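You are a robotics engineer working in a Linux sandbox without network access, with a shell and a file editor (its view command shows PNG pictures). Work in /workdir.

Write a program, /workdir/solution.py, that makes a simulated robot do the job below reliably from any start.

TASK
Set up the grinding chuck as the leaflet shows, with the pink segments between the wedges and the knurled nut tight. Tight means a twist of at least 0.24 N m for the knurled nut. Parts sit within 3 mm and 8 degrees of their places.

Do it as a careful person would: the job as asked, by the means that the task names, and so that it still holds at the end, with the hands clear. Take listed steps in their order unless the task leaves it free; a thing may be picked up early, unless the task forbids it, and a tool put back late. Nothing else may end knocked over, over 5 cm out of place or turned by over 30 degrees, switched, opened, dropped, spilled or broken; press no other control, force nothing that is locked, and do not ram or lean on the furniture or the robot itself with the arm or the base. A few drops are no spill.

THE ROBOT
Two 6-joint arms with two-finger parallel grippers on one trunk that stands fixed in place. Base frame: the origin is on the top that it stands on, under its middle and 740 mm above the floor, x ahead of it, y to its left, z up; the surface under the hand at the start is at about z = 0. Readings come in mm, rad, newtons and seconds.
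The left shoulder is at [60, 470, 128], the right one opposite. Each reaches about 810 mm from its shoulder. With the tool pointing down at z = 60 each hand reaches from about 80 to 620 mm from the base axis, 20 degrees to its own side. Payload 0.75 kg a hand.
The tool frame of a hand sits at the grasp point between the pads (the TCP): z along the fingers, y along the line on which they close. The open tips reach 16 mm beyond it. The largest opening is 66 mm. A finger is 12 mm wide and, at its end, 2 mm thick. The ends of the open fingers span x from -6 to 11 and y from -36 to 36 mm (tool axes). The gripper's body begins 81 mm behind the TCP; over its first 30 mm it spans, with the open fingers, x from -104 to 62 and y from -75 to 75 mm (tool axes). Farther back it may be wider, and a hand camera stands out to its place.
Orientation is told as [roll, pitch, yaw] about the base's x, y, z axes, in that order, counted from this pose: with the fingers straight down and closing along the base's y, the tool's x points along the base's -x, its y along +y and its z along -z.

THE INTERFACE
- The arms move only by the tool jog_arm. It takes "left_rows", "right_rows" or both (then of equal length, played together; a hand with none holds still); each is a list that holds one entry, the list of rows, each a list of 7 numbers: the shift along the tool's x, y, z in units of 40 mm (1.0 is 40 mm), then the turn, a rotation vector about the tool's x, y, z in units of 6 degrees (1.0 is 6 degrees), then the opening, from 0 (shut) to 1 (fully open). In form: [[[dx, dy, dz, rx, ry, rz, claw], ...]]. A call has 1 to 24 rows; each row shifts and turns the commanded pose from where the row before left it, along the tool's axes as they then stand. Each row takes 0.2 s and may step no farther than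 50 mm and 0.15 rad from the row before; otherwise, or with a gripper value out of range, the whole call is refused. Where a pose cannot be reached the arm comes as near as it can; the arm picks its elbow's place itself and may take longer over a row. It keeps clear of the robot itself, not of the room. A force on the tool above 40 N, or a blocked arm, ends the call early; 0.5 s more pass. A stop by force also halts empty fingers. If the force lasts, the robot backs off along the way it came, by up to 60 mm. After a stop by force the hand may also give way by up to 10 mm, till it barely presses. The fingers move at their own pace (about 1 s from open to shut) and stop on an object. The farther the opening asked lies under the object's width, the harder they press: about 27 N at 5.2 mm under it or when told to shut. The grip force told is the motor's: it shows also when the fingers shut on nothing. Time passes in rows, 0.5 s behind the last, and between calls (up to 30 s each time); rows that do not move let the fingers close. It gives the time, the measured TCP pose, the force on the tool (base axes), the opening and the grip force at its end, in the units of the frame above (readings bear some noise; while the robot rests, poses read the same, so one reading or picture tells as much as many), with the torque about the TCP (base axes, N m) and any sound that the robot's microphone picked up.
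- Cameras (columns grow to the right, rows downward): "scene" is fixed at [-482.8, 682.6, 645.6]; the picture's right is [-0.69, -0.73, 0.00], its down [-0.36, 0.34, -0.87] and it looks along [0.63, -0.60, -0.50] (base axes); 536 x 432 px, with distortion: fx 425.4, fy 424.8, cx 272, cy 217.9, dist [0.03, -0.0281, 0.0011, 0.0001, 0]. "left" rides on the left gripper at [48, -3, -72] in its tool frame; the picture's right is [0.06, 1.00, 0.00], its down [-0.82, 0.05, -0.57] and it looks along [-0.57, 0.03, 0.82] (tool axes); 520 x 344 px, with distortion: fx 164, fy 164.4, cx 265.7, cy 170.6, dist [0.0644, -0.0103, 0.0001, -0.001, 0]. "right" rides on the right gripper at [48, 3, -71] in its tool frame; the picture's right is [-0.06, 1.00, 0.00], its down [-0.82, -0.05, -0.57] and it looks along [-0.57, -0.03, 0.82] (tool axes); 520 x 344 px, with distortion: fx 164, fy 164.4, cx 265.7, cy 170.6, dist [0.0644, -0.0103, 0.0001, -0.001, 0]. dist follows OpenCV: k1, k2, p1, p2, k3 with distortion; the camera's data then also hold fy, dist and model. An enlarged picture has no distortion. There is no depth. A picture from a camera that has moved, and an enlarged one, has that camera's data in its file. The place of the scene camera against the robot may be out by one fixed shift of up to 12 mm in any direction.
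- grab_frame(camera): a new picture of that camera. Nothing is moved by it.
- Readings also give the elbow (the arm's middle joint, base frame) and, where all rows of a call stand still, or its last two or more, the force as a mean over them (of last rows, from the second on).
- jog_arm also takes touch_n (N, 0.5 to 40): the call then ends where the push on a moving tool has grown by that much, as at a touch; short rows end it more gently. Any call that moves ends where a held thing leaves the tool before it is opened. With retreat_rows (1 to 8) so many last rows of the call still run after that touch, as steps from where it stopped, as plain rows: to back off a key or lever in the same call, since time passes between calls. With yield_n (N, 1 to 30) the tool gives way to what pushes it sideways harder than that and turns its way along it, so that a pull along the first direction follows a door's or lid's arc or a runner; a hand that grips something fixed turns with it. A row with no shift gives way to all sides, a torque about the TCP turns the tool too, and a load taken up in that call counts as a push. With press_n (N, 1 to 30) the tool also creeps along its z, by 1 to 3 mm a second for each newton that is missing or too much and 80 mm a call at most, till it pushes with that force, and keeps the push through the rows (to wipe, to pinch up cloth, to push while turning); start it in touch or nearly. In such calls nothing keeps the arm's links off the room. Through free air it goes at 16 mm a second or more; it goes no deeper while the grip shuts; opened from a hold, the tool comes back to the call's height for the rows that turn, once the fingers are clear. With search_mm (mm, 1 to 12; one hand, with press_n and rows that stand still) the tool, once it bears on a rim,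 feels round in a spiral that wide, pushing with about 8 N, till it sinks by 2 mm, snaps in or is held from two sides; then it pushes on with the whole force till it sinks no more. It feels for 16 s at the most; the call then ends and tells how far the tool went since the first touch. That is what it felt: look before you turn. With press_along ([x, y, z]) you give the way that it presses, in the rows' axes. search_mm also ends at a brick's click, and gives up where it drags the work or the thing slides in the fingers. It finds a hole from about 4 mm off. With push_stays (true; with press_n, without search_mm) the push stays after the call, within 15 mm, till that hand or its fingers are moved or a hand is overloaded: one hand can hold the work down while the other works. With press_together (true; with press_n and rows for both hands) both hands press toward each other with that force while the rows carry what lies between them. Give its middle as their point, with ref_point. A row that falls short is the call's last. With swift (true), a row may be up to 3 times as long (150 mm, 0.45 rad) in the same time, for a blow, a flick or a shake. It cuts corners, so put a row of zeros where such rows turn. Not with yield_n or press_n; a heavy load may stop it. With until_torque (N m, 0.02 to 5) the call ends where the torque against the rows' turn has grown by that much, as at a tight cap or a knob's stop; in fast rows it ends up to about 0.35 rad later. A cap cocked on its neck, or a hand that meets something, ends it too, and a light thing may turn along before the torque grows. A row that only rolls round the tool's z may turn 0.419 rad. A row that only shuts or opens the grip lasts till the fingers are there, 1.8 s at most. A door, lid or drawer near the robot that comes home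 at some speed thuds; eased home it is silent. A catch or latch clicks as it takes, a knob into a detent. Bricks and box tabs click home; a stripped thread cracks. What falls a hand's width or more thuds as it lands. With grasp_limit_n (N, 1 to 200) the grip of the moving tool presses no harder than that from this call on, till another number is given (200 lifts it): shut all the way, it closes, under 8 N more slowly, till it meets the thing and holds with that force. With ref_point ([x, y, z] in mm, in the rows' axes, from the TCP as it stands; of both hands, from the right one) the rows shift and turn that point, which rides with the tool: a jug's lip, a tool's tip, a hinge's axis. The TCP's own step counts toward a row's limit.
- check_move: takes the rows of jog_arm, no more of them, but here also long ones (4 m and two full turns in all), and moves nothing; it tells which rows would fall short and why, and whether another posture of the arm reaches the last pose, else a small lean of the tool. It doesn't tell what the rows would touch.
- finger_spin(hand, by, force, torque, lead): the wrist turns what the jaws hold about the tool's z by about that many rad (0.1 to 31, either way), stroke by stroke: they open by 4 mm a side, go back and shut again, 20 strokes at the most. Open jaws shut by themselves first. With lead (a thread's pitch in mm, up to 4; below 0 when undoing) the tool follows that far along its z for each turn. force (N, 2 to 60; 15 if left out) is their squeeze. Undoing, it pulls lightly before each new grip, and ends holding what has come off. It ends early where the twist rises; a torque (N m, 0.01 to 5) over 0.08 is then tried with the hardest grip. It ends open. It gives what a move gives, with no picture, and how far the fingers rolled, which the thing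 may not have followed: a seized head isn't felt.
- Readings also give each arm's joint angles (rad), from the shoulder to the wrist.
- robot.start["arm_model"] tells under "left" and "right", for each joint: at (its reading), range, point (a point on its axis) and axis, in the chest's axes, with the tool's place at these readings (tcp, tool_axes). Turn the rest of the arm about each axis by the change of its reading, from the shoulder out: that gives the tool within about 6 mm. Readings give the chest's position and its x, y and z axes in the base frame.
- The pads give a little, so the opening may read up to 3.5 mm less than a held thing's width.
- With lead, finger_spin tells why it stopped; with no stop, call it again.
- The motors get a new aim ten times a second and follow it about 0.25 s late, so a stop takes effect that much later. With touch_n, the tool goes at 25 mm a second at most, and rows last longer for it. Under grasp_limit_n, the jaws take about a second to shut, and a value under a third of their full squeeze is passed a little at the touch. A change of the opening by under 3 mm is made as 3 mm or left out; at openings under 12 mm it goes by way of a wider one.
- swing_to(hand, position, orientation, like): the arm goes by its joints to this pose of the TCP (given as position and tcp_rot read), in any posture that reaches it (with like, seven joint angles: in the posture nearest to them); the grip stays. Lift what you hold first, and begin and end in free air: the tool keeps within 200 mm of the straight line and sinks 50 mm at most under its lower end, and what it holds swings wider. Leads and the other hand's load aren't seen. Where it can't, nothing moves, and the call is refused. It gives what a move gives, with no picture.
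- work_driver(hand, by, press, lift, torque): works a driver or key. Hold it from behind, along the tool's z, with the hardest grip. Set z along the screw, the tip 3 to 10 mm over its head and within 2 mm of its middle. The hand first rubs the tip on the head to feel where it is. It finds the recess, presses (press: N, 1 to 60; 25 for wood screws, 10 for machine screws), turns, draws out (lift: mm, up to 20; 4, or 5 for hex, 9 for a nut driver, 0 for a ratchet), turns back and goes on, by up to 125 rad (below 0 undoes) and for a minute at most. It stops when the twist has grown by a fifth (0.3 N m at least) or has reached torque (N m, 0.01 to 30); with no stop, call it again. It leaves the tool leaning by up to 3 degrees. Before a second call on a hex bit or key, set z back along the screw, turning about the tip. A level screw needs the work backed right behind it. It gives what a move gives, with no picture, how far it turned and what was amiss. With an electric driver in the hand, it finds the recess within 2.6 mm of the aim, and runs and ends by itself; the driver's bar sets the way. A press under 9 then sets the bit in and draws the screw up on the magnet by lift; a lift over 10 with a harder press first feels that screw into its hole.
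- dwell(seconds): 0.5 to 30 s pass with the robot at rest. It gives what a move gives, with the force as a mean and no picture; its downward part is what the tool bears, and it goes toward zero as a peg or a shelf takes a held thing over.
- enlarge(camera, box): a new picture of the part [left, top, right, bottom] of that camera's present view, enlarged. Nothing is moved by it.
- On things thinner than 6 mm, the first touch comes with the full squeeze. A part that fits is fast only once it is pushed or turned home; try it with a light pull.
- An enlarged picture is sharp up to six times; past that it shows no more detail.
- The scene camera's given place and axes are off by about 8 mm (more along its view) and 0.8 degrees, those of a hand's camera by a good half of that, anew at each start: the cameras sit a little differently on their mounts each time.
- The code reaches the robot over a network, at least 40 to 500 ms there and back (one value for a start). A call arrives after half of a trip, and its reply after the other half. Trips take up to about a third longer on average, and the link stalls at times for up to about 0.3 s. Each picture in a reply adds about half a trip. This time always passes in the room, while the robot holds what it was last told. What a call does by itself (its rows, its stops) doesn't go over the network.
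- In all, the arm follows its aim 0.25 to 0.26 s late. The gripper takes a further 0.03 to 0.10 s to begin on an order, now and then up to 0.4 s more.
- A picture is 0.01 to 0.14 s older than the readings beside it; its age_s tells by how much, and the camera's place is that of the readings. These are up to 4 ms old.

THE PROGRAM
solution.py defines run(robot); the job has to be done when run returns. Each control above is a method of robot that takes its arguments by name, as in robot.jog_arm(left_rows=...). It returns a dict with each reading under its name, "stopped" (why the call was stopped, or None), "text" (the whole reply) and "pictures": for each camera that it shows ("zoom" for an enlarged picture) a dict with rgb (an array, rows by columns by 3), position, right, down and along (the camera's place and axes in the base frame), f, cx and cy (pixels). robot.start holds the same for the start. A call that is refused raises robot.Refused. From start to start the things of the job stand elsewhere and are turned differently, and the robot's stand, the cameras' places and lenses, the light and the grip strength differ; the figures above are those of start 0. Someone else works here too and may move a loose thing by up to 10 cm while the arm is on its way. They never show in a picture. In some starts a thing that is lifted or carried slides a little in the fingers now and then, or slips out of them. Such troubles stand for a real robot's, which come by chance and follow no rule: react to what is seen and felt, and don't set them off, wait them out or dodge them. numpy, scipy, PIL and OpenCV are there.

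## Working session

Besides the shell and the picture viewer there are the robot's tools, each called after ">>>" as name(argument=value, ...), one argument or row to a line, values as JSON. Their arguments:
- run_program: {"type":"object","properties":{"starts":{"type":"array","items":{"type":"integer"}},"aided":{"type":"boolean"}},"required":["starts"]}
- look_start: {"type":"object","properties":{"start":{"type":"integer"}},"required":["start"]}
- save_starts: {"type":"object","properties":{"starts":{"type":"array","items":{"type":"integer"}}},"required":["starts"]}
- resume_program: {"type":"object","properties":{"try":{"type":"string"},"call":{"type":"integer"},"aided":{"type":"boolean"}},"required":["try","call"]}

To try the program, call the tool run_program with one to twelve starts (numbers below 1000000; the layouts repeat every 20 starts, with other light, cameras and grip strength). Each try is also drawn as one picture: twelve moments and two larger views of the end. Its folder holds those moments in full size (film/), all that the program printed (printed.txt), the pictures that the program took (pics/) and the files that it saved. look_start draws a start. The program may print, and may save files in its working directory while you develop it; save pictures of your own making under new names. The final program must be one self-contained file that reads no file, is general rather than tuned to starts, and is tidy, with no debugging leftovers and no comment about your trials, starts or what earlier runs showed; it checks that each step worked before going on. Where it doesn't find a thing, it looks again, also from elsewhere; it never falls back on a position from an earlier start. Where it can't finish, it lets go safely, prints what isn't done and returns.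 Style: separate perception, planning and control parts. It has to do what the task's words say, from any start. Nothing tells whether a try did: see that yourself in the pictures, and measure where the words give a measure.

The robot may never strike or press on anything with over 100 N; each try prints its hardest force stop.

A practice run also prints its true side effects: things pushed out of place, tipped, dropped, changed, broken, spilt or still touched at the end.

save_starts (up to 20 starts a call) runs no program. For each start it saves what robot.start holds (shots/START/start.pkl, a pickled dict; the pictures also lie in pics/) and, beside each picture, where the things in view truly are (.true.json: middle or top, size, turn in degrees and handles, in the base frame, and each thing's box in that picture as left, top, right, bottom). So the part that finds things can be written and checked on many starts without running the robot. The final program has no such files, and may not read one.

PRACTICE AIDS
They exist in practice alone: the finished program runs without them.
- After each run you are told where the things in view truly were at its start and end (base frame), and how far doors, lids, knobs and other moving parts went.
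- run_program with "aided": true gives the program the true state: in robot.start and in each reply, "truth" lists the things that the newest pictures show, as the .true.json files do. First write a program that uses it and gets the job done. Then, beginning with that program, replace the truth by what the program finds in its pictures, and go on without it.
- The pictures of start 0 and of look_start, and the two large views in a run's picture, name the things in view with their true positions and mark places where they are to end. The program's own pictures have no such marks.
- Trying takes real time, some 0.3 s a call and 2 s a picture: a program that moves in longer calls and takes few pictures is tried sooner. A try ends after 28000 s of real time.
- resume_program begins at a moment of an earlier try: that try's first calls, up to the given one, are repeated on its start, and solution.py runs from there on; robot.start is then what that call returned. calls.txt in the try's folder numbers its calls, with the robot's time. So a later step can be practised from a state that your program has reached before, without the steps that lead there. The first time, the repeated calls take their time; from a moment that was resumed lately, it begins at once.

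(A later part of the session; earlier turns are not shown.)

>>> run_program(
  starts=[211,213,224,228,230,223,229,235,237,231],
  aided=true,
)

```text
start 211: the program ran to its end; ended at 934 s after 743 calls; force stops 0; side effects: none; picture: runs/039_start211/film.png
truly, at the start (base frame, mm): steel wedge middle [27.0, -133.0, 11.0], turned 3.0 degrees; grinding segment middle [23.0, 87.0, 32.0], turned -20.0 degrees; steel wedge middle [7.0, -245.0, 11.0], turned 142.0 degrees; grinding segment middle [176.0, 186.0, 32.0], turned -66.0 degrees; steel wedge middle [-12.0, -160.0, 11.0], turned 8.0 degrees; grinding segment middle [41.0, 343.0, 32.0], turned -24.0 degrees; steel wedge middle [77.0, -153.0, 11.0], turned 22.0 degrees; grinding segment middle [97.0, 174.0, 32.0], turned -4.0 degrees; steel wedge middle [260.0, -235.0, 11.0], turned -40.0 degrees; grinding segment middle [35.0, 174.0, 32.0], turned 5.0 degrees; steel wedge middle [99.0, -238.0, 11.0], turned 12.0 degrees; grinding segment middle [14.0, 261.0, 32.0], turned 40.0 degrees; star clamp middle [257.0, 308.0, 8.0], turned -14.0 degrees; knurled nut middle [208.0, -200.0, 8.0], turned 12.0 degrees; leaflet middle [394.0, 0.0, 133.0], turned -90.0 degrees; punch case middle [25.0, -695.0, 9.0], turned -2.0 degrees
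truly, at the end (base frame, mm): steel wedge middle [217.0, 30.0, 25.0], turned 30.0 degrees; grinding segment middle [225.0, -1.0, 46.0], turned -1.0 degrees; steel wedge middle [113.0, -29.0, 25.0], turned -149.0 degrees; grinding segment middle [105.0, 0.0, 46.0], turned 180.0 degrees; steel wedge middle [165.0, 60.0, 25.0], turned 89.0 degrees; grinding segment middle [195.0, 51.0, 46.0], turned 60.0 degrees; steel wedge middle [113.0, 30.0, 25.0], turned 150.0 degrees; grinding segment middle [135.0, 52.0, 46.0], turned 120.0 degrees; steel wedge middle [217.0, -30.0, 25.0], turned -30.0 degrees; grinding segment middle [135.0, -50.0, 46.0], turned -120.0 degrees; steel wedge middle [165.0, -60.0, 25.0], turned -90.0 degrees; grinding segment middle [194.0, -51.0, 46.0], turned -60.0 degrees; star clamp middle [165.0, -1.0, 44.0], turned -91.0 degrees; thick washer middle [165.0, 0.0, 56.0], turned 112.0 degrees; knurled nut middle [165.0, 0.0, 67.0], turned 121.0 degrees; chuck body middle [165.0, 0.0, 34.0], turned -90.0 degrees
Traceback (most recent call last):
  File "/workdir/dev/tr.py", line 84, in run
    try: (job or sol.run)(r)
         ~~~~~~~~~~~~~~~~^^^
  File "/workdir/dev/sol.py", line 2086, in run
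    twist_taken = set_up_chuck(lookout)
  File "/workdir/dev/sol.py", line 2071, in set_up_chuck
    return screw_down(lookout, assemble(lookout))
  File "/workdir/dev/sol.py", line 2059, in screw_down
    lookout.inspect(arm, [(NUT, 0)] * (tightener.twist == 0))
                         ~~~~~~~~~~~^~~~~~~~~~~~~~~~~~~~~~~~
TypeError: can't multiply sequence by non-int of type 'numpy.bool'

start 213: the program ran to its end; ended at 1022 s after 709 calls; force stops 0; side effects: none; picture: runs/039_start213/film.png
truly, at the start (base frame, mm): steel wedge middle [17.0, -103.0, 11.0], turned 1.0 degrees; grinding segment middle [150.0, 240.0, 32.0], turned -1.0 degrees; steel wedge middle [205.0, -204.0, 11.0], turned 0.0 degrees; grinding segment middle [149.0, 173.0, 32.0], turned -32.0 degrees; steel wedge middle [24.0, -237.0, 11.0], turned 25.0 degrees; grinding segment middle [-1.0, 202.0, 32.0], turned 93.0 degrees; steel wedge middle [104.0, -140.0, 11.0], turned -105.0 degrees; grinding segment middle [208.0, 184.0, 32.0], turned -3.0 degrees; steel wedge middle [194.0, -263.0, 11.0], turned -15.0 degrees; grinding segment middle [103.0, 260.0, 32.0], turned 13.0 degrees; steel wedge middle [144.0, -251.0, 11.0], turned 49.0 degrees; grinding segment middle [5.0, 301.0, 32.0], turned -58.0 degrees; star clamp middle [316.0, 330.0, 8.0], turned 75.0 degrees; thick washer middle [269.0, -271.0, 4.0], turned 65.0 degrees; knurled nut middle [228.0, -148.0, 8.0], turned -64.0 degrees
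truly, at the end (base frame, mm): steel wedge middle [217.0, -31.0, 25.0], turned -30.0 degrees; grinding segment middle [225.0, 0.0, 46.0], turned 0.0 degrees; steel wedge middle [217.0, 29.0, 25.0], turned 30.0 degrees; grinding segment middle [195.0, 51.0, 46.0], turned 60.0 degrees; steel wedge middle [165.0, 59.0, 25.0], turned 91.0 degrees; grinding segment middle [105.0, 0.0, 46.0], turned 180.0 degrees; steel wedge middle [113.0, 29.0, 25.0], turned 150.0 degrees; grinding segment middle [135.0, -53.0, 46.0], turned -120.0 degrees; steel wedge middle [165.0, -60.0, 25.0], turned -90.0 degrees; grinding segment middle [195.0, -53.0, 46.0], turned -60.0 degrees; steel wedge middle [113.0, -31.0, 25.0], turned -150.0 degrees; grinding segment middle [136.0, 51.0, 46.0], turned 120.0 degrees; star clamp middle [165.0, -1.0, 44.0], turned 30.0 degrees; knurled nut middle [165.0, -1.0, 67.0], turned 10.0 degrees; chuck body middle [165.0, -1.0, 34.0], turned -90.0 degrees; leaflet middle [379.0, 0.0, 133.0], turned -93.0 degrees
Traceback (most recent call last):
  File "/workdir/dev/tr.py", line 84, in run
    try: (job or sol.run)(r)
         ~~~~~~~~~~~~~~~~^^^
  File "/workdir/dev/sol.py", line 2086, in run
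    twist_taken = set_up_chuck(lookout)
  File "/workdir/dev/sol.py", line 2071, in set_up_chuck
    return screw_down(lookout, assemble(lookout))
  File "/workdir/dev/sol.py", line 2059, in screw_down
    lookout.inspect(arm, [(NUT, 0)] * (tightener.twist == 0))
                         ~~~~~~~~~~~^~~~~~~~~~~~~~~~~~~~~~~~
TypeError: can't multiply sequence by non-int of type 'numpy.bool'

start 224: the program ran to its end; ended at 1142 s after 839 calls; force stops 0; side effects: none; picture: runs/039_start224/film.png
truly, at the start (base frame, mm): steel wedge middle [165.0, -214.0, 11.0], turned 0.0 degrees; grinding segment middle [41.0, 147.0, 32.0], turned 115.0 degrees; steel wedge middle [63.0, -181.0, 11.0], turned -2.0 degrees; grinding segment middle [11.0, 257.0, 32.0], turned -3.0 degrees; steel wedge middle [-1.0, -192.0, 11.0], turned 35.0 degrees; grinding segment middle [67.0, 331.0, 10.0], turned 135.0 degrees; steel wedge middle [226.0, -190.0, 11.0], turned -21.0 degrees; grinding segment middle [164.0, 219.0, 32.0], turned -26.0 degrees; steel wedge middle [124.0, -231.0, 11.0], turned -20.0 degrees; grinding segment middle [77.0, 242.0, 32.0], turned -35.0 degrees; steel wedge middle [31.0, -291.0, 11.0], turned -129.0 degrees; grinding segment middle [138.0, 305.0, 32.0], turned -9.0 degrees; star clamp middle [245.0, 376.0, 8.0], turned -103.0 degrees; thick washer middle [133.0, 143.0, 4.0], turned 27.0 degrees; knurled nut middle [226.0, -276.0, 8.0], turned -2.0 degrees; leaflet middle [363.0, -74.0, 133.0], turned -90.0 degrees
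truly, at the end (base frame, mm): steel wedge middle [217.0, 30.0, 25.0], turned 30.0 degrees; grinding segment middle [106.0, 0.0, 46.0], turned 180.0 degrees; steel wedge middle [165.0, -60.0, 25.0], turned -90.0 degrees; grinding segment middle [135.0, -52.0, 46.0], turned -120.0 degrees; steel wedge middle [113.0, 30.0, 25.0], turned 149.0 degrees; grinding segment middle [195.0, -51.0, 46.0], turned -61.0 degrees; steel wedge middle [165.0, 60.0, 25.0], turned 90.0 degrees; grinding segment middle [225.0, -1.0, 46.0], turned 0.0 degrees; steel wedge middle [217.0, -30.0, 25.0], turned -30.0 degrees; grinding segment middle [195.0, 51.0, 46.0], turned 60.0 degrees; steel wedge middle [113.0, -30.0, 25.0], turned -150.0 degrees; grinding segment middle [136.0, 53.0, 46.0], turned 120.0 degrees; star clamp middle [165.0, 0.0, 44.0], turned -150.0 degrees; thick washer middle [165.0, -1.0, 56.0], turned 22.0 degrees; knurled nut middle [165.0, 0.0, 67.0], turned 12.0 degrees; chuck body middle [165.0, 0.0, 34.0], turned -90.0 degrees
Trying again: the steel wedge is not where it was.
Trying again: the left arm stopped in row 6 (left hand): the held thing left the tool.
Traceback (most recent call last):
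  File "/workdir/dev/tr.py", line 84, in run
    try: (job or sol.run)(r)
         ~~~~~~~~~~~~~~~~^^^
  File "/workdir/dev/sol.py", line 2086, in run
    twist_taken = set_up_chuck(lookout)
  File "/workdir/dev/sol.py", line 2071, in set_up_chuck
    return screw_down(lookout, assemble(lookout))
  File "/workdir/dev/sol.py", line 2059, in screw_down
    lookout.inspect(arm, [(NUT, 0)] * (tightener.twist == 0))
                         ~~~~~~~~~~~^~~~~~~~~~~~~~~~~~~~~~~~
TypeError: can't multiply sequence by non-int of type 'numpy.bool'

start 228: the program ran to its end; ended at 964 s after 746 calls; force stops 0; side effects: none; picture: runs/039_start228/film.png
truly, at the start (base frame, mm): steel wedge middle [38.0, -181.0, 11.0], turned 157.0 degrees; grinding segment middle [-10.0, 97.0, 32.0], turned -165.0 degrees; steel wedge middle [71.0, -249.0, 11.0], turned -9.0 degrees; grinding segment middle [146.0, 113.0, 32.0], turned -4.0 degrees; steel wedge middle [190.0, -350.0, 11.0], turned -17.0 degrees; grinding segment middle [36.0, 171.0, 32.0], turned 21.0 degrees; steel wedge middle [95.0, -178.0, 11.0], turned -15.0 degrees; grinding segment middle [64.0, 95.0, 32.0], turned -36.0 degrees; steel wedge middle [236.0, -180.0, 11.0], turned -14.0 degrees; grinding segment middle [191.0, 85.0, 32.0], turned 7.0 degrees; steel wedge middle [65.0, -315.0, 11.0], turned 26.0 degrees; grinding segment middle [136.0, 233.0, 32.0], turned 0.0 degrees; star clamp middle [228.0, 302.0, 8.0], turned -95.0 degrees; thick washer middle [130.0, -338.0, 4.0], turned -64.0 degrees; knurled nut middle [185.0, -247.0, 8.0], turned -73.0 degrees; leaflet middle [372.0, -67.0, 133.0], turned -88.0 degrees
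truly, at the end (base frame, mm): steel wedge middle [113.0, -21.0, 25.0], turned 150.0 degrees; grinding segment middle [225.0, -51.0, 46.0], turned 0.0 degrees; steel wedge middle [113.0, -80.0, 25.0], turned -151.0 degrees; grinding segment middle [195.0, -102.0, 46.0], turned -59.0 degrees; steel wedge middle [165.0, -110.0, 25.0], turned -90.0 degrees; grinding segment middle [196.0, 1.0, 46.0], turned 60.0 degrees; steel wedge middle [165.0, 10.0, 25.0], turned 90.0 degrees; grinding segment middle [105.0, -51.0, 46.0], turned -180.0 degrees; steel wedge middle [217.0, -21.0, 25.0], turned 30.0 degrees; grinding segment middle [135.0, -102.0, 46.0], turned -121.0 degrees; steel wedge middle [217.0, -80.0, 25.0], turned -30.0 degrees; grinding segment middle [135.0, 1.0, 46.0], turned 120.0 degrees; star clamp middle [166.0, -51.0, 44.0], turned -150.0 degrees; knurled nut middle [165.0, -51.0, 67.0], turned 30.0 degrees; chuck body middle [165.0, -51.0, 34.0], turned -90.0 degrees; leaflet middle [372.0, -67.0, 133.0], turned -88.0 degrees
Traceback (most recent call last):
  File "/workdir/dev/tr.py", line 84, in run
    try: (job or sol.run)(r)
         ~~~~~~~~~~~~~~~~^^^
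  File "/workdir/dev/sol.py", line 2086, in run
    twist_taken = set_up_chuck(lookout)
  File "/workdir/dev/sol.py", line 2071, in set_up_chuck
    return screw_down(lookout, assemble(lookout))
  File "/workdir/dev/sol.py", line 2059, in screw_down
    lookout.inspect(arm, [(NUT, 0)] * (tightener.twist == 0))
                         ~~~~~~~~~~~^~~~~~~~~~~~~~~~~~~~~~~~
TypeError: can't multiply sequence by non-int of type 'numpy.bool'

start 230: the program ran to its end; ended at 1109 s after 836 calls; force stops 0; side effects: none; picture: runs/039_start230/film.png
truly, at the start (base frame, mm): steel wedge middle [46.0, -115.0, 11.0], turned 137.0 degrees; grinding segment middle [51.0, 91.0, 32.0], turned -179.0 degrees; steel wedge middle [53.0, -202.0, 11.0], turned 139.0 degrees; grinding segment middle [0.0, 148.0, 32.0], turned -2.0 degrees; steel wedge middle [-2.0, -229.0, 11.0], turned -80.0 degrees; grinding segment middle [48.0, 236.0, 32.0], turned -17.0 degrees; steel wedge middle [204.0, -218.0, 11.0], turned 22.0 degrees; grinding segment middle [101.0, 80.0, 32.0], turned -16.0 degrees; steel wedge middle [67.0, -267.0, 11.0], turned 86.0 degrees; grinding segment middle [159.0, 94.0, 32.0], turned -7.0 degrees; steel wedge middle [228.0, -381.0, 11.0], turned -13.0 degrees; grinding segment middle [-4.0, 222.0, 32.0], turned 18.0 degrees; star clamp middle [203.0, 232.0, 8.0], turned -81.0 degrees; thick washer middle [221.0, -164.0, 4.0], turned -99.0 degrees; knurled nut middle [172.0, -278.0, 8.0], turned -83.0 degrees; leaflet middle [369.0, -131.0, 133.0], turned -87.0 degrees
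truly, at the end (base frame, mm): steel wedge middle [113.0, -80.0, 25.0], turned -150.0 degrees; grinding segment middle [135.0, -102.0, 46.0], turned -120.0 degrees; steel wedge middle [114.0, -20.0, 25.0], turned 150.0 degrees; grinding segment middle [136.0, 2.0, 46.0], turned 120.0 degrees; steel wedge middle [217.0, -80.0, 25.0], turned -30.0 degrees; grinding segment middle [195.0, 1.0, 46.0], turned 60.0 degrees; steel wedge middle [165.0, -110.0, 25.0], turned -90.0 degrees; grinding segment middle [195.0, -102.0, 46.0], turned -61.0 degrees; steel wedge middle [165.0, 10.0, 25.0], turned 90.0 degrees; grinding segment middle [106.0, -49.0, 46.0], turned 180.0 degrees; steel wedge middle [217.0, -20.0, 25.0], turned 29.0 degrees; grinding segment middle [224.0, -50.0, 46.0], turned 0.0 degrees; star clamp middle [165.0, -50.0, 44.0], turned -90.0 degrees; knurled nut middle [165.0, -50.0, 67.0], turned 15.0 degrees; chuck body middle [165.0, -50.0, 34.0], turned -90.0 degrees; leaflet middle [369.0, -131.0, 133.0], turned -87.0 degrees
Trying again: the steel wedge is not where it was.
Traceback (most recent call last):
  File "/workdir/dev/tr.py", line 84, in run
    try: (job or sol.run)(r)
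         ~~~~~~~~~~~~~~~~^^^
  File "/workdir/dev/sol.py", line 2086, in run
    twist_taken = set_up_chuck(lookout)
  File "/workdir/dev/sol.py", line 2071, in set_up_chuck
    return screw_down(lookout, assemble(lookout))
  File "/workdir/dev/sol.py", line 2059, in screw_down
    lookout.inspect(arm, [(NUT, 0)] * (tightener.twist == 0))
                         ~~~~~~~~~~~^~~~~~~~~~~~~~~~~~~~~~~~
TypeError: can't multiply sequence by non-int of type 'numpy.bool'

start 223: the program ran to its end; ended at 951 s after 721 calls; force stops 0; side effects: none; picture: runs/039_start223/film.png
truly, at the start (base frame, mm): steel wedge middle [55.0, -144.0, 11.0], turned -160.0 degrees; grinding segment middle [170.0, 174.0, 32.0], turned 32.0 degrees; steel wedge middle [75.0, -236.0, 11.0], turned 115.0 degrees; grinding segment middle [9.0, 208.0, 32.0], turned 23.0 degrees; steel wedge middle [21.0, -283.0, 11.0], turned 5.0 degrees; grinding segment middle [134.0, 349.0, 32.0], turned -32.0 degrees; steel wedge middle [139.0, -169.0, 11.0], turned 35.0 degrees; grinding segment middle [18.0, 104.0, 32.0], turned -41.0 degrees; steel wedge middle [198.0, -276.0, 11.0], turned -1.0 degrees; grinding segment middle [104.0, 181.0, 32.0], turned -8.0 degrees; steel wedge middle [200.0, -325.0, 11.0], turned 2.0 degrees; grinding segment middle [-11.0, 282.0, 32.0], turned -20.0 degrees; star clamp middle [309.0, 345.0, 8.0], turned 99.0 degrees; thick washer middle [-12.0, -88.0, 4.0], turned 11.0 degrees; knurled nut middle [222.0, -189.0, 8.0], turned -87.0 degrees
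truly, at the end (base frame, mm): steel wedge middle [113.0, -30.0, 25.0], turned -149.0 degrees; grinding segment middle [135.0, 51.0, 46.0], turned 120.0 degrees; steel wedge middle [113.0, 30.0, 25.0], turned 150.0 degrees; grinding segment middle [196.0, 51.0, 46.0], turned 60.0 degrees; steel wedge middle [165.0, -61.0, 25.0], turned -90.0 degrees; grinding segment middle [225.0, 0.0, 46.0], turned 0.0 degrees; steel wedge middle [217.0, 29.0, 25.0], turned 30.0 degrees; grinding segment middle [105.0, 0.0, 46.0], turned 180.0 degrees; steel wedge middle [165.0, 59.0, 25.0], turned 91.0 degrees; grinding segment middle [194.0, -53.0, 46.0], turned -60.0 degrees; steel wedge middle [217.0, -31.0, 25.0], turned -30.0 degrees; grinding segment middle [134.0, -52.0, 46.0], turned -120.0 degrees; star clamp middle [165.0, -1.0, 44.0], turned 30.0 degrees; knurled nut middle [165.0, 0.0, 67.0], turned 26.0 degrees; chuck body middle [165.0, 0.0, 34.0], turned -90.0 degrees; leaflet middle [372.0, 2.0, 133.0], turned -90.0 degrees
Traceback (most recent call last):
  File "/workdir/dev/tr.py", line 84, in run
    try: (job or sol.run)(r)
         ~~~~~~~~~~~~~~~~^^^
  File "/workdir/dev/sol.py", line 2086, in run
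    twist_taken = set_up_chuck(lookout)
  File "/workdir/dev/sol.py", line 2071, in set_up_chuck
    return screw_down(lookout, assemble(lookout))
  File "/workdir/dev/sol.py", line 2059, in screw_down
    lookout.inspect(arm, [(NUT, 0)] * (tightener.twist == 0))
                         ~~~~~~~~~~~^~~~~~~~~~~~~~~~~~~~~~~~
TypeError: can't multiply sequence by non-int of type 'numpy.bool'

start 229: the program ran to its end; ended at 1053 s after 822 calls; force stops 0; side effects: none; picture: runs/039_start229/film.png
truly, at the start (base frame, mm): steel wedge middle [60.0, -152.0, 11.0], turned 92.0 degrees; grinding segment middle [4.0, 124.0, 32.0], turned 27.0 degrees; steel wedge middle [22.0, -202.0, 11.0], turned 6.0 degrees; grinding segment middle [18.0, 222.0, 32.0], turned 8.0 degrees; steel wedge middle [174.0, -337.0, 11.0], turned -3.0 degrees; grinding segment middle [21.0, 325.0, 32.0], turned -1.0 degrees; steel wedge middle [138.0, -156.0, 11.0], turned -48.0 degrees; grinding segment middle [61.0, 124.0, 32.0], turned -37.0 degrees; steel wedge middle [115.0, -208.0, 11.0], turned 14.0 degrees; grinding segment middle [174.0, 120.0, 32.0], turned -3.0 degrees; steel wedge middle [178.0, -242.0, 11.0], turned -43.0 degrees; grinding segment middle [148.0, 332.0, 32.0], turned -24.0 degrees; star clamp middle [274.0, 323.0, 8.0], turned -31.0 degrees; thick washer middle [-12.0, -88.0, 4.0], turned -165.0 degrees; knurled nut middle [217.0, -132.0, 8.0], turned -125.0 degrees; leaflet middle [372.0, -10.0, 133.0], turned -92.0 degrees
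truly, at the end (base frame, mm): steel wedge middle [113.0, 29.0, 25.0], turned 150.0 degrees; grinding segment middle [105.0, -1.0, 46.0], turned -180.0 degrees; steel wedge middle [113.0, -31.0, 25.0], turned -151.0 degrees; grinding segment middle [195.0, 52.0, 46.0], turned 60.0 degrees; steel wedge middle [165.0, 59.0, 25.0], turned 90.0 degrees; grinding segment middle [195.0, -53.0, 46.0], turned -60.0 degrees; steel wedge middle [216.0, -31.0, 25.0], turned -29.0 degrees; grinding segment middle [136.0, -53.0, 46.0], turned -120.0 degrees; steel wedge middle [165.0, -60.0, 25.0], turned -90.0 degrees; grinding segment middle [135.0, 51.0, 46.0], turned 120.0 degrees; steel wedge middle [217.0, 29.0, 25.0], turned 30.0 degrees; grinding segment middle [225.0, -2.0, 46.0], turned 0.0 degrees; star clamp middle [165.0, -1.0, 44.0], turned -90.0 degrees; knurled nut middle [165.0, -1.0, 67.0], turned -38.0 degrees; chuck body middle [165.0, -1.0, 34.0], turned -90.0 degrees; leaflet middle [372.0, -10.0, 133.0], turned -92.0 degrees
Traceback (most recent call last):
  File "/workdir/dev/tr.py", line 84, in run
    try: (job or sol.run)(r)
         ~~~~~~~~~~~~~~~~^^^
  File "/workdir/dev/sol.py", line 2086, in run
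    twist_taken = set_up_chuck(lookout)
  File "/workdir/dev/sol.py", line 2071, in set_up_chuck
    return screw_down(lookout, assemble(lookout))
  File "/workdir/dev/sol.py", line 2059, in screw_down
    lookout.inspect(arm, [(NUT, 0)] * (tightener.twist == 0))
                         ~~~~~~~~~~~^~~~~~~~~~~~~~~~~~~~~~~~
TypeError: can't multiply sequence by non-int of type 'numpy.bool'

start 235: the program ran to its end; ended at 864 s after 694 calls; force stops 0; side effects: none; picture: runs/039_start235/film.png
truly, at the start (base frame, mm): steel wedge middle [164.0, -112.0, 11.0], turned 137.0 degrees; grinding segment middle [5.0, 159.0, 32.0], turned -8.0 degrees; steel wedge middle [67.0, -179.0, 11.0], turned 30.0 degrees; grinding segment middle [0.0, 96.0, 32.0], turned 3.0 degrees; steel wedge middle [10.0, -260.0, 11.0], turned 33.0 degrees; grinding segment middle [-9.0, 317.0, 32.0], turned 4.0 degrees; steel wedge middle [107.0, -126.0, 11.0], turned 13.0 degrees; grinding segment middle [145.0, 214.0, 32.0], turned -4.0 degrees; steel wedge middle [240.0, -193.0, 11.0], turned 27.0 degrees; grinding segment middle [138.0, 148.0, 32.0], turned 31.0 degrees; steel wedge middle [170.0, -183.0, 11.0], turned -32.0 degrees; grinding segment middle [83.0, 238.0, 32.0], turned 40.0 degrees; star clamp middle [236.0, 293.0, 8.0], turned 92.0 degrees; thick washer middle [41.0, -68.0, 4.0], turned -14.0 degrees; knurled nut middle [264.0, -290.0, 8.0], turned -62.0 degrees; leaflet middle [384.0, -20.0, 133.0], turned -92.0 degrees
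truly, at the end (base frame, mm): steel wedge middle [113.0, 30.0, 25.0], turned 150.0 degrees; grinding segment middle [135.0, 52.0, 46.0], turned 120.0 degrees; steel wedge middle [217.0, 29.0, 25.0], turned 30.0 degrees; grinding segment middle [225.0, -1.0, 46.0], turned 0.0 degrees; steel wedge middle [165.0, -60.0, 25.0], turned -90.0 degrees; grinding segment middle [195.0, -52.0, 46.0], turned -59.0 degrees; steel wedge middle [165.0, 60.0, 25.0], turned 90.0 degrees; grinding segment middle [135.0, -52.0, 46.0], turned -120.0 degrees; steel wedge middle [217.0, -30.0, 25.0], turned -30.0 degrees; grinding segment middle [195.0, 52.0, 46.0], turned 60.0 degrees; steel wedge middle [113.0, -30.0, 25.0], turned -150.0 degrees; grinding segment middle [105.0, 1.0, 46.0], turned 180.0 degrees; star clamp middle [165.0, 1.0, 44.0], turned 30.0 degrees; knurled nut middle [165.0, 0.0, 67.0], turned 12.0 degrees; chuck body middle [165.0, 0.0, 34.0], turned -90.0 degrees; leaflet middle [384.0, -20.0, 133.0], turned -92.0 degrees
Trying again: the steel wedge is not where it was.
Traceback (most recent call last):
  File "/workdir/dev/tr.py", line 84, in run
    try: (job or sol.run)(r)
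         ~~~~~~~~~~~~~~~~^^^
  File "/workdir/dev/sol.py", line 2086, in run
    twist_taken = set_up_chuck(lookout)
  File "/workdir/dev/sol.py", line 2071, in set_up_chuck
    return screw_down(lookout, assemble(lookout))
  File "/workdir/dev/sol.py", line 2059, in screw_down
    lookout.inspect(arm, [(NUT, 0)] * (tightener.twist == 0))
                         ~~~~~~~~~~~^~~~~~~~~~~~~~~~~~~~~~~~
TypeError: can't multiply sequence by non-int of type 'numpy.bool'

start 237: the program ran to its end; ended at 1117 s after 854 calls; force stops 0; side effects: none; picture: runs/039_start237/film.png
truly, at the start (base frame, mm): steel wedge middle [52.0, -82.0, 11.0], turned -37.0 degrees; grinding segment middle [14.0, 82.0, 32.0], turned -10.0 degrees; steel wedge middle [189.0, -259.0, 11.0], turned -25.0 degrees; grinding segment middle [24.0, 172.0, 32.0], turned 21.0 degrees; steel wedge middle [45.0, -297.0, 11.0], turned -178.0 degrees; grinding segment middle [35.0, 254.0, 32.0], turned -25.0 degrees; steel wedge middle [220.0, -141.0, 11.0], turned -78.0 degrees; grinding segment middle [97.0, 124.0, 32.0], turned -23.0 degrees; steel wedge middle [80.0, -211.0, 11.0], turned -11.0 degrees; grinding segment middle [98.0, 200.0, 32.0], turned 3.0 degrees; steel wedge middle [33.0, -207.0, 11.0], turned -5.0 degrees; grinding segment middle [23.0, 328.0, 32.0], turned -8.0 degrees; star clamp middle [201.0, 213.0, 8.0], turned -92.0 degrees; thick washer middle [310.0, -286.0, 4.0], turned -127.0 degrees; knurled nut middle [245.0, -260.0, 8.0], turned -86.0 degrees; leaflet middle [390.0, 18.0, 133.0], turned -89.0 degrees
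truly, at the end (base frame, mm): steel wedge middle [217.0, -28.0, 25.0], turned -30.0 degrees; grinding segment middle [224.0, 2.0, 46.0], turned 0.0 degrees; steel wedge middle [166.0, -59.0, 25.0], turned -90.0 degrees; grinding segment middle [105.0, 0.0, 46.0], turned -180.0 degrees; steel wedge middle [113.0, 31.0, 25.0], turned 150.0 degrees; grinding segment middle [136.0, -50.0, 46.0], turned -119.0 degrees; steel wedge middle [113.0, -29.0, 25.0], turned -149.0 degrees; grinding segment middle [195.0, 53.0, 46.0], turned 60.0 degrees; steel wedge middle [165.0, 61.0, 25.0], turned 91.0 degrees; grinding segment middle [136.0, 53.0, 46.0], turned 121.0 degrees; steel wedge middle [217.0, 32.0, 25.0], turned 30.0 degrees; grinding segment middle [195.0, -51.0, 46.0], turned -60.0 degrees; star clamp middle [165.0, 2.0, 44.0], turned -89.0 degrees; knurled nut middle [165.0, 1.0, 67.0], turned 1.0 degrees; chuck body middle [165.0, 1.0, 34.0], turned -89.0 degrees; leaflet middle [390.0, 18.0, 133.0], turned -89.0 degrees
Trying again: the right arm stopped in row 5 (right hand): the held thing left the tool.
Trying again: the steel wedge is not where it was.
Trying again: the right arm stopped in row 15 (right hand): the held thing left the tool.
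Trying again: the right arm stopped in row 10 (right hand): the held thing left the tool.
Traceback (most recent call last):
  File "/workdir/dev/tr.py", line 84, in run
    try: (job or sol.run)(r)
         ~~~~~~~~~~~~~~~~^^^
  File "/workdir/dev/sol.py", line 2086, in run
    twist_taken = set_up_chuck(lookout)
  File "/workdir/dev/sol.py", line 2071, in set_up_chuck
    return screw_down(lookout, assemble(lookout))
  File "/workdir/dev/sol.py", line 2059, in screw_down
    lookout.inspect(arm, [(NUT, 0)] * (tightener.twist == 0))
                         ~~~~~~~~~~~^~~~~~~~~~~~~~~~~~~~~~~~
TypeError: can't multiply sequence by non-int of type 'numpy.bool'

start 231: the program ran to its end; ended at 1089 s after 841 calls; force stops 1, the hardest at 40 N; side effects: none; picture: runs/039_start231/film.png
truly, at the start (base frame, mm): steel wedge middle [27.0, -133.0, 11.0], turned 3.0 degrees; grinding segment middle [23.0, 87.0, 32.0], turned -20.0 degrees; steel wedge middle [7.0, -245.0, 11.0], turned 142.0 degrees; grinding segment middle [176.0, 186.0, 32.0], turned -66.0 degrees; steel wedge middle [-12.0, -160.0, 11.0], turned 8.0 degrees; grinding segment middle [41.0, 343.0, 32.0], turned -24.0 degrees; steel wedge middle [77.0, -153.0, 11.0], turned 22.0 degrees; steel wedge middle [260.0, -235.0, 11.0], turned -40.0 degrees; grinding segment middle [35.0, 174.0, 32.0], turned 5.0 degrees; steel wedge middle [99.0, -238.0, 11.0], turned 12.0 degrees; grinding segment middle [14.0, 261.0, 32.0], turned 40.0 degrees; star clamp middle [257.0, 308.0, 8.0], turned -14.0 degrees; thick washer middle [155.0, 136.0, 4.0], turned 113.0 degrees; knurled nut middle [208.0, -200.0, 8.0], turned 12.0 degrees
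truly, at the end (base frame, mm): steel wedge middle [217.0, -31.0, 25.0], turned -30.0 degrees; grinding segment middle [225.0, -1.0, 46.0], turned -1.0 degrees; steel wedge middle [114.0, 30.0, 25.0], turned 150.0 degrees; grinding segment middle [106.0, 0.0, 46.0], turned 180.0 degrees; steel wedge middle [217.0, 29.0, 25.0], turned 31.0 degrees; grinding segment middle [195.0, -52.0, 46.0], turned -60.0 degrees; steel wedge middle [165.0, 60.0, 25.0], turned 89.0 degrees; grinding segment middle [196.0, 51.0, 46.0], turned 60.0 degrees; steel wedge middle [165.0, -60.0, 25.0], turned -91.0 degrees; grinding segment middle [135.0, 51.0, 46.0], turned 121.0 degrees; steel wedge middle [113.0, -30.0, 25.0], turned -150.0 degrees; grinding segment middle [135.0, -53.0, 46.0], turned -120.0 degrees; star clamp middle [165.0, 1.0, 44.0], turned -90.0 degrees; knurled nut middle [165.0, 0.0, 67.0], turned 107.0 degrees; chuck body middle [165.0, 0.0, 34.0], turned -90.0 degrees; leaflet middle [395.0, -1.0, 133.0], turned -90.0 degrees
Trying again: the left arm stopped in row 3 (left hand): the force on the tool passed its limit at 40 N (the readings are from after the stop).
Trying again: the left arm stopped in row 16 (left hand): the held thing left the tool.
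Traceback (most recent call last):
  File "/workdir/dev/tr.py", line 84, in run
    try: (job or sol.run)(r)
         ~~~~~~~~~~~~~~~~^^^
  File "/workdir/dev/sol.py", line 2086, in run
    twist_taken = set_up_chuck(lookout)
  File "/workdir/dev/sol.py", line 2071, in set_up_chuck
    return screw_down(lookout, assemble(lookout))
  File "/workdir/dev/sol.py", line 2059, in screw_down
    lookout.inspect(arm, [(NUT, 0)] * (tightener.twist == 0))
                         ~~~~~~~~~~~^~~~~~~~~~~~~~~~~~~~~~~~
TypeError: can't multiply sequence by non-int of type 'numpy.bool'
```

```bash
cd /workdir; grep -n "tightener.twist" src/*.py; grep -n "\] \*" src/*.py; wc -l src/*.py; ls runs | tail -20
```

```text
src/i_hand.py:383:        lookout.inspect(arm, [(NUT, 0)] * (tightener.twist == 0))
src/i_hand.py:386:        if tightener.twist >= TIGHT:
src/i_hand.py:388:    return tightener.twist
src/a_geometry.py:93:    return np.degrees(np.arccos(np.clip(((A[:3, :3] * B[:3, :3]).sum() - 1) / 2, -1, 1)))
src/b_models.py:17:    return np.array([rings[0] * 0 + rings[0].mean(0), *rings, rings[-1] * 0 + rings[-1].mean(0)])
src/b_models.py:57:        self.points = starts[self.line] * (1 - share) + ends[self.line] * share
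src/b_models.py:81:        bend = (edges[:, 2] * edges[:, 3]).sum(1)
src/b_models.py:91:        a, b = (((eye - self.points)[:, None] * self.normals).sum(2) > 0).T
src/b_models.py:145:            rings = [level((rectangle(*box[:4]) + [0, gap / 2])[::side] * [1, side], z) for box, z in ((base, -62), (end, end[4]))]
src/b_models.py:181:        ups = [rest[2, :3] * [1, side, side] for rest in (pose(), *self.lying) for side in (1, -1)]
src/b_models.py:202:ROBOT_LOFTS = [capped(*lathe([(20, 80), (20, 500)], 12) + np.array([4, -154])[:, None, None] * [1, 0, 0]),
src/c_fit.py:39:        grid = pixels[:, None] + steps[:, None] * across[:, None]
src/c_fit.py:82:    volume = (dual[0] * a).sum(1)
src/c_fit.py:114:        self.weight = shape.weight[chosen] * np.minimum(1, 1.3 * foreshortening)
src/c_fit.py:140:    return np.diag(1 / np.r_[x, y, z, np.radians([roll, pitch, yaw])] ** 2)
src/d_find.py:45:        self.y, self.x = np.mgrid[-85:86, -85:86] * self.STEP
src/d_find.py:182:        shares["grey"] *= 1 - on_chuck * (picture.tones[..., 0] < np.median(picture.tones[on_chuck > 0, 0]) + 0.45)
src/e_kin.py:68:    SIGMA = np.r_[[2.0] * 3, 0.015, 0.01, 0.008, 0.045, 0.03, 0.045, [6.0] * 3, [0.012] * 3]
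src/e_kin.py:89:        covariance = np.linalg.inv(found.information + doubt(*[50] * 6)) + np.linalg.inv(floor)
src/e_kin.py:108:    sigma = np.concatenate([[100, 100, 30], *[Calibration.SIGMA] * len(calibrations)])
src/f_plan.py:73:        return [self.pose] + [self.pose @ self.kind.flip] * (self.kind is not STAR)
src/f_plan.py:207:    strain = lean_cost(hand) + 0.5 * joints[5] ** 2 + 0.2 * max(0, -arm.sign * hand[1, 3] - 60)
src/f_plan.py:224:    best, some_goal = Transfer(np.inf, *[None] * 6), goals[0][2]
src/f_plan.py:372:        via = [np.r_[hub[:5], leg[-1][5]] for leg in (up, down)] * by_hub
src/g_arm.py:28:            gain = self.covariance[j] @ h / (h @ self.covariance[j] @ h + self.SCATTER[j] ** 2)
src/g_arm.py:84:        path += path[-1:] * rest
src/g_arm.py:121:        return self.joints[5] * self.chain.mirror
src/g_arm.py:126:        return bool(self.jog([self.command + np.eye(6)[5] * step for step in steps], **options))
src/g_arm.py:215:        pixels = self.lens["f"] * ray * (1 + self.lens["dist"][0] * r2 + self.lens["dist"][1] * r2 * r2)
src/h_look.py:172:        shift -= eye / eye[2] * min(shift[2], 0)
src/h_look.py:202:                    doubtful += [part] * bool(score > 0.27)
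src/i_hand.py:55:        shot = self.arm.shoot(self.close_box(self.arm.hand @ self.held), *[self.chuck_box()] * (self.seat is not None))
src/i_hand.py:189:            self.lookout.inspect(arm, [(self.kind, seat)] * (seat is not None))
src/i_hand.py:197:        self.goal = self.goal @ yawed(np.degrees(WRIST_RANGE + joints[5] * self.arm.chain.mirror))
src/i_hand.py:383:        lookout.inspect(arm, [(NUT, 0)] * (tightener.twist == 0))
    97 src/a_geometry.py
   209 src/b_models.py
   186 src/c_fit.py
   248 src/d_find.py
   121 src/e_kin.py
   381 src/f_plan.py
   225 src/g_arm.py
   209 src/h_look.py
   420 src/i_hand.py
  2096 total
038_start210
038_start211
038_start212
038_start213
038_start214
038_start215
038_start216
038_start217
038_start218
038_start219
039_start211
039_start213
039_start223
039_start224
039_start228
039_start229
039_start230
039_start231
039_start235
039_start237
```

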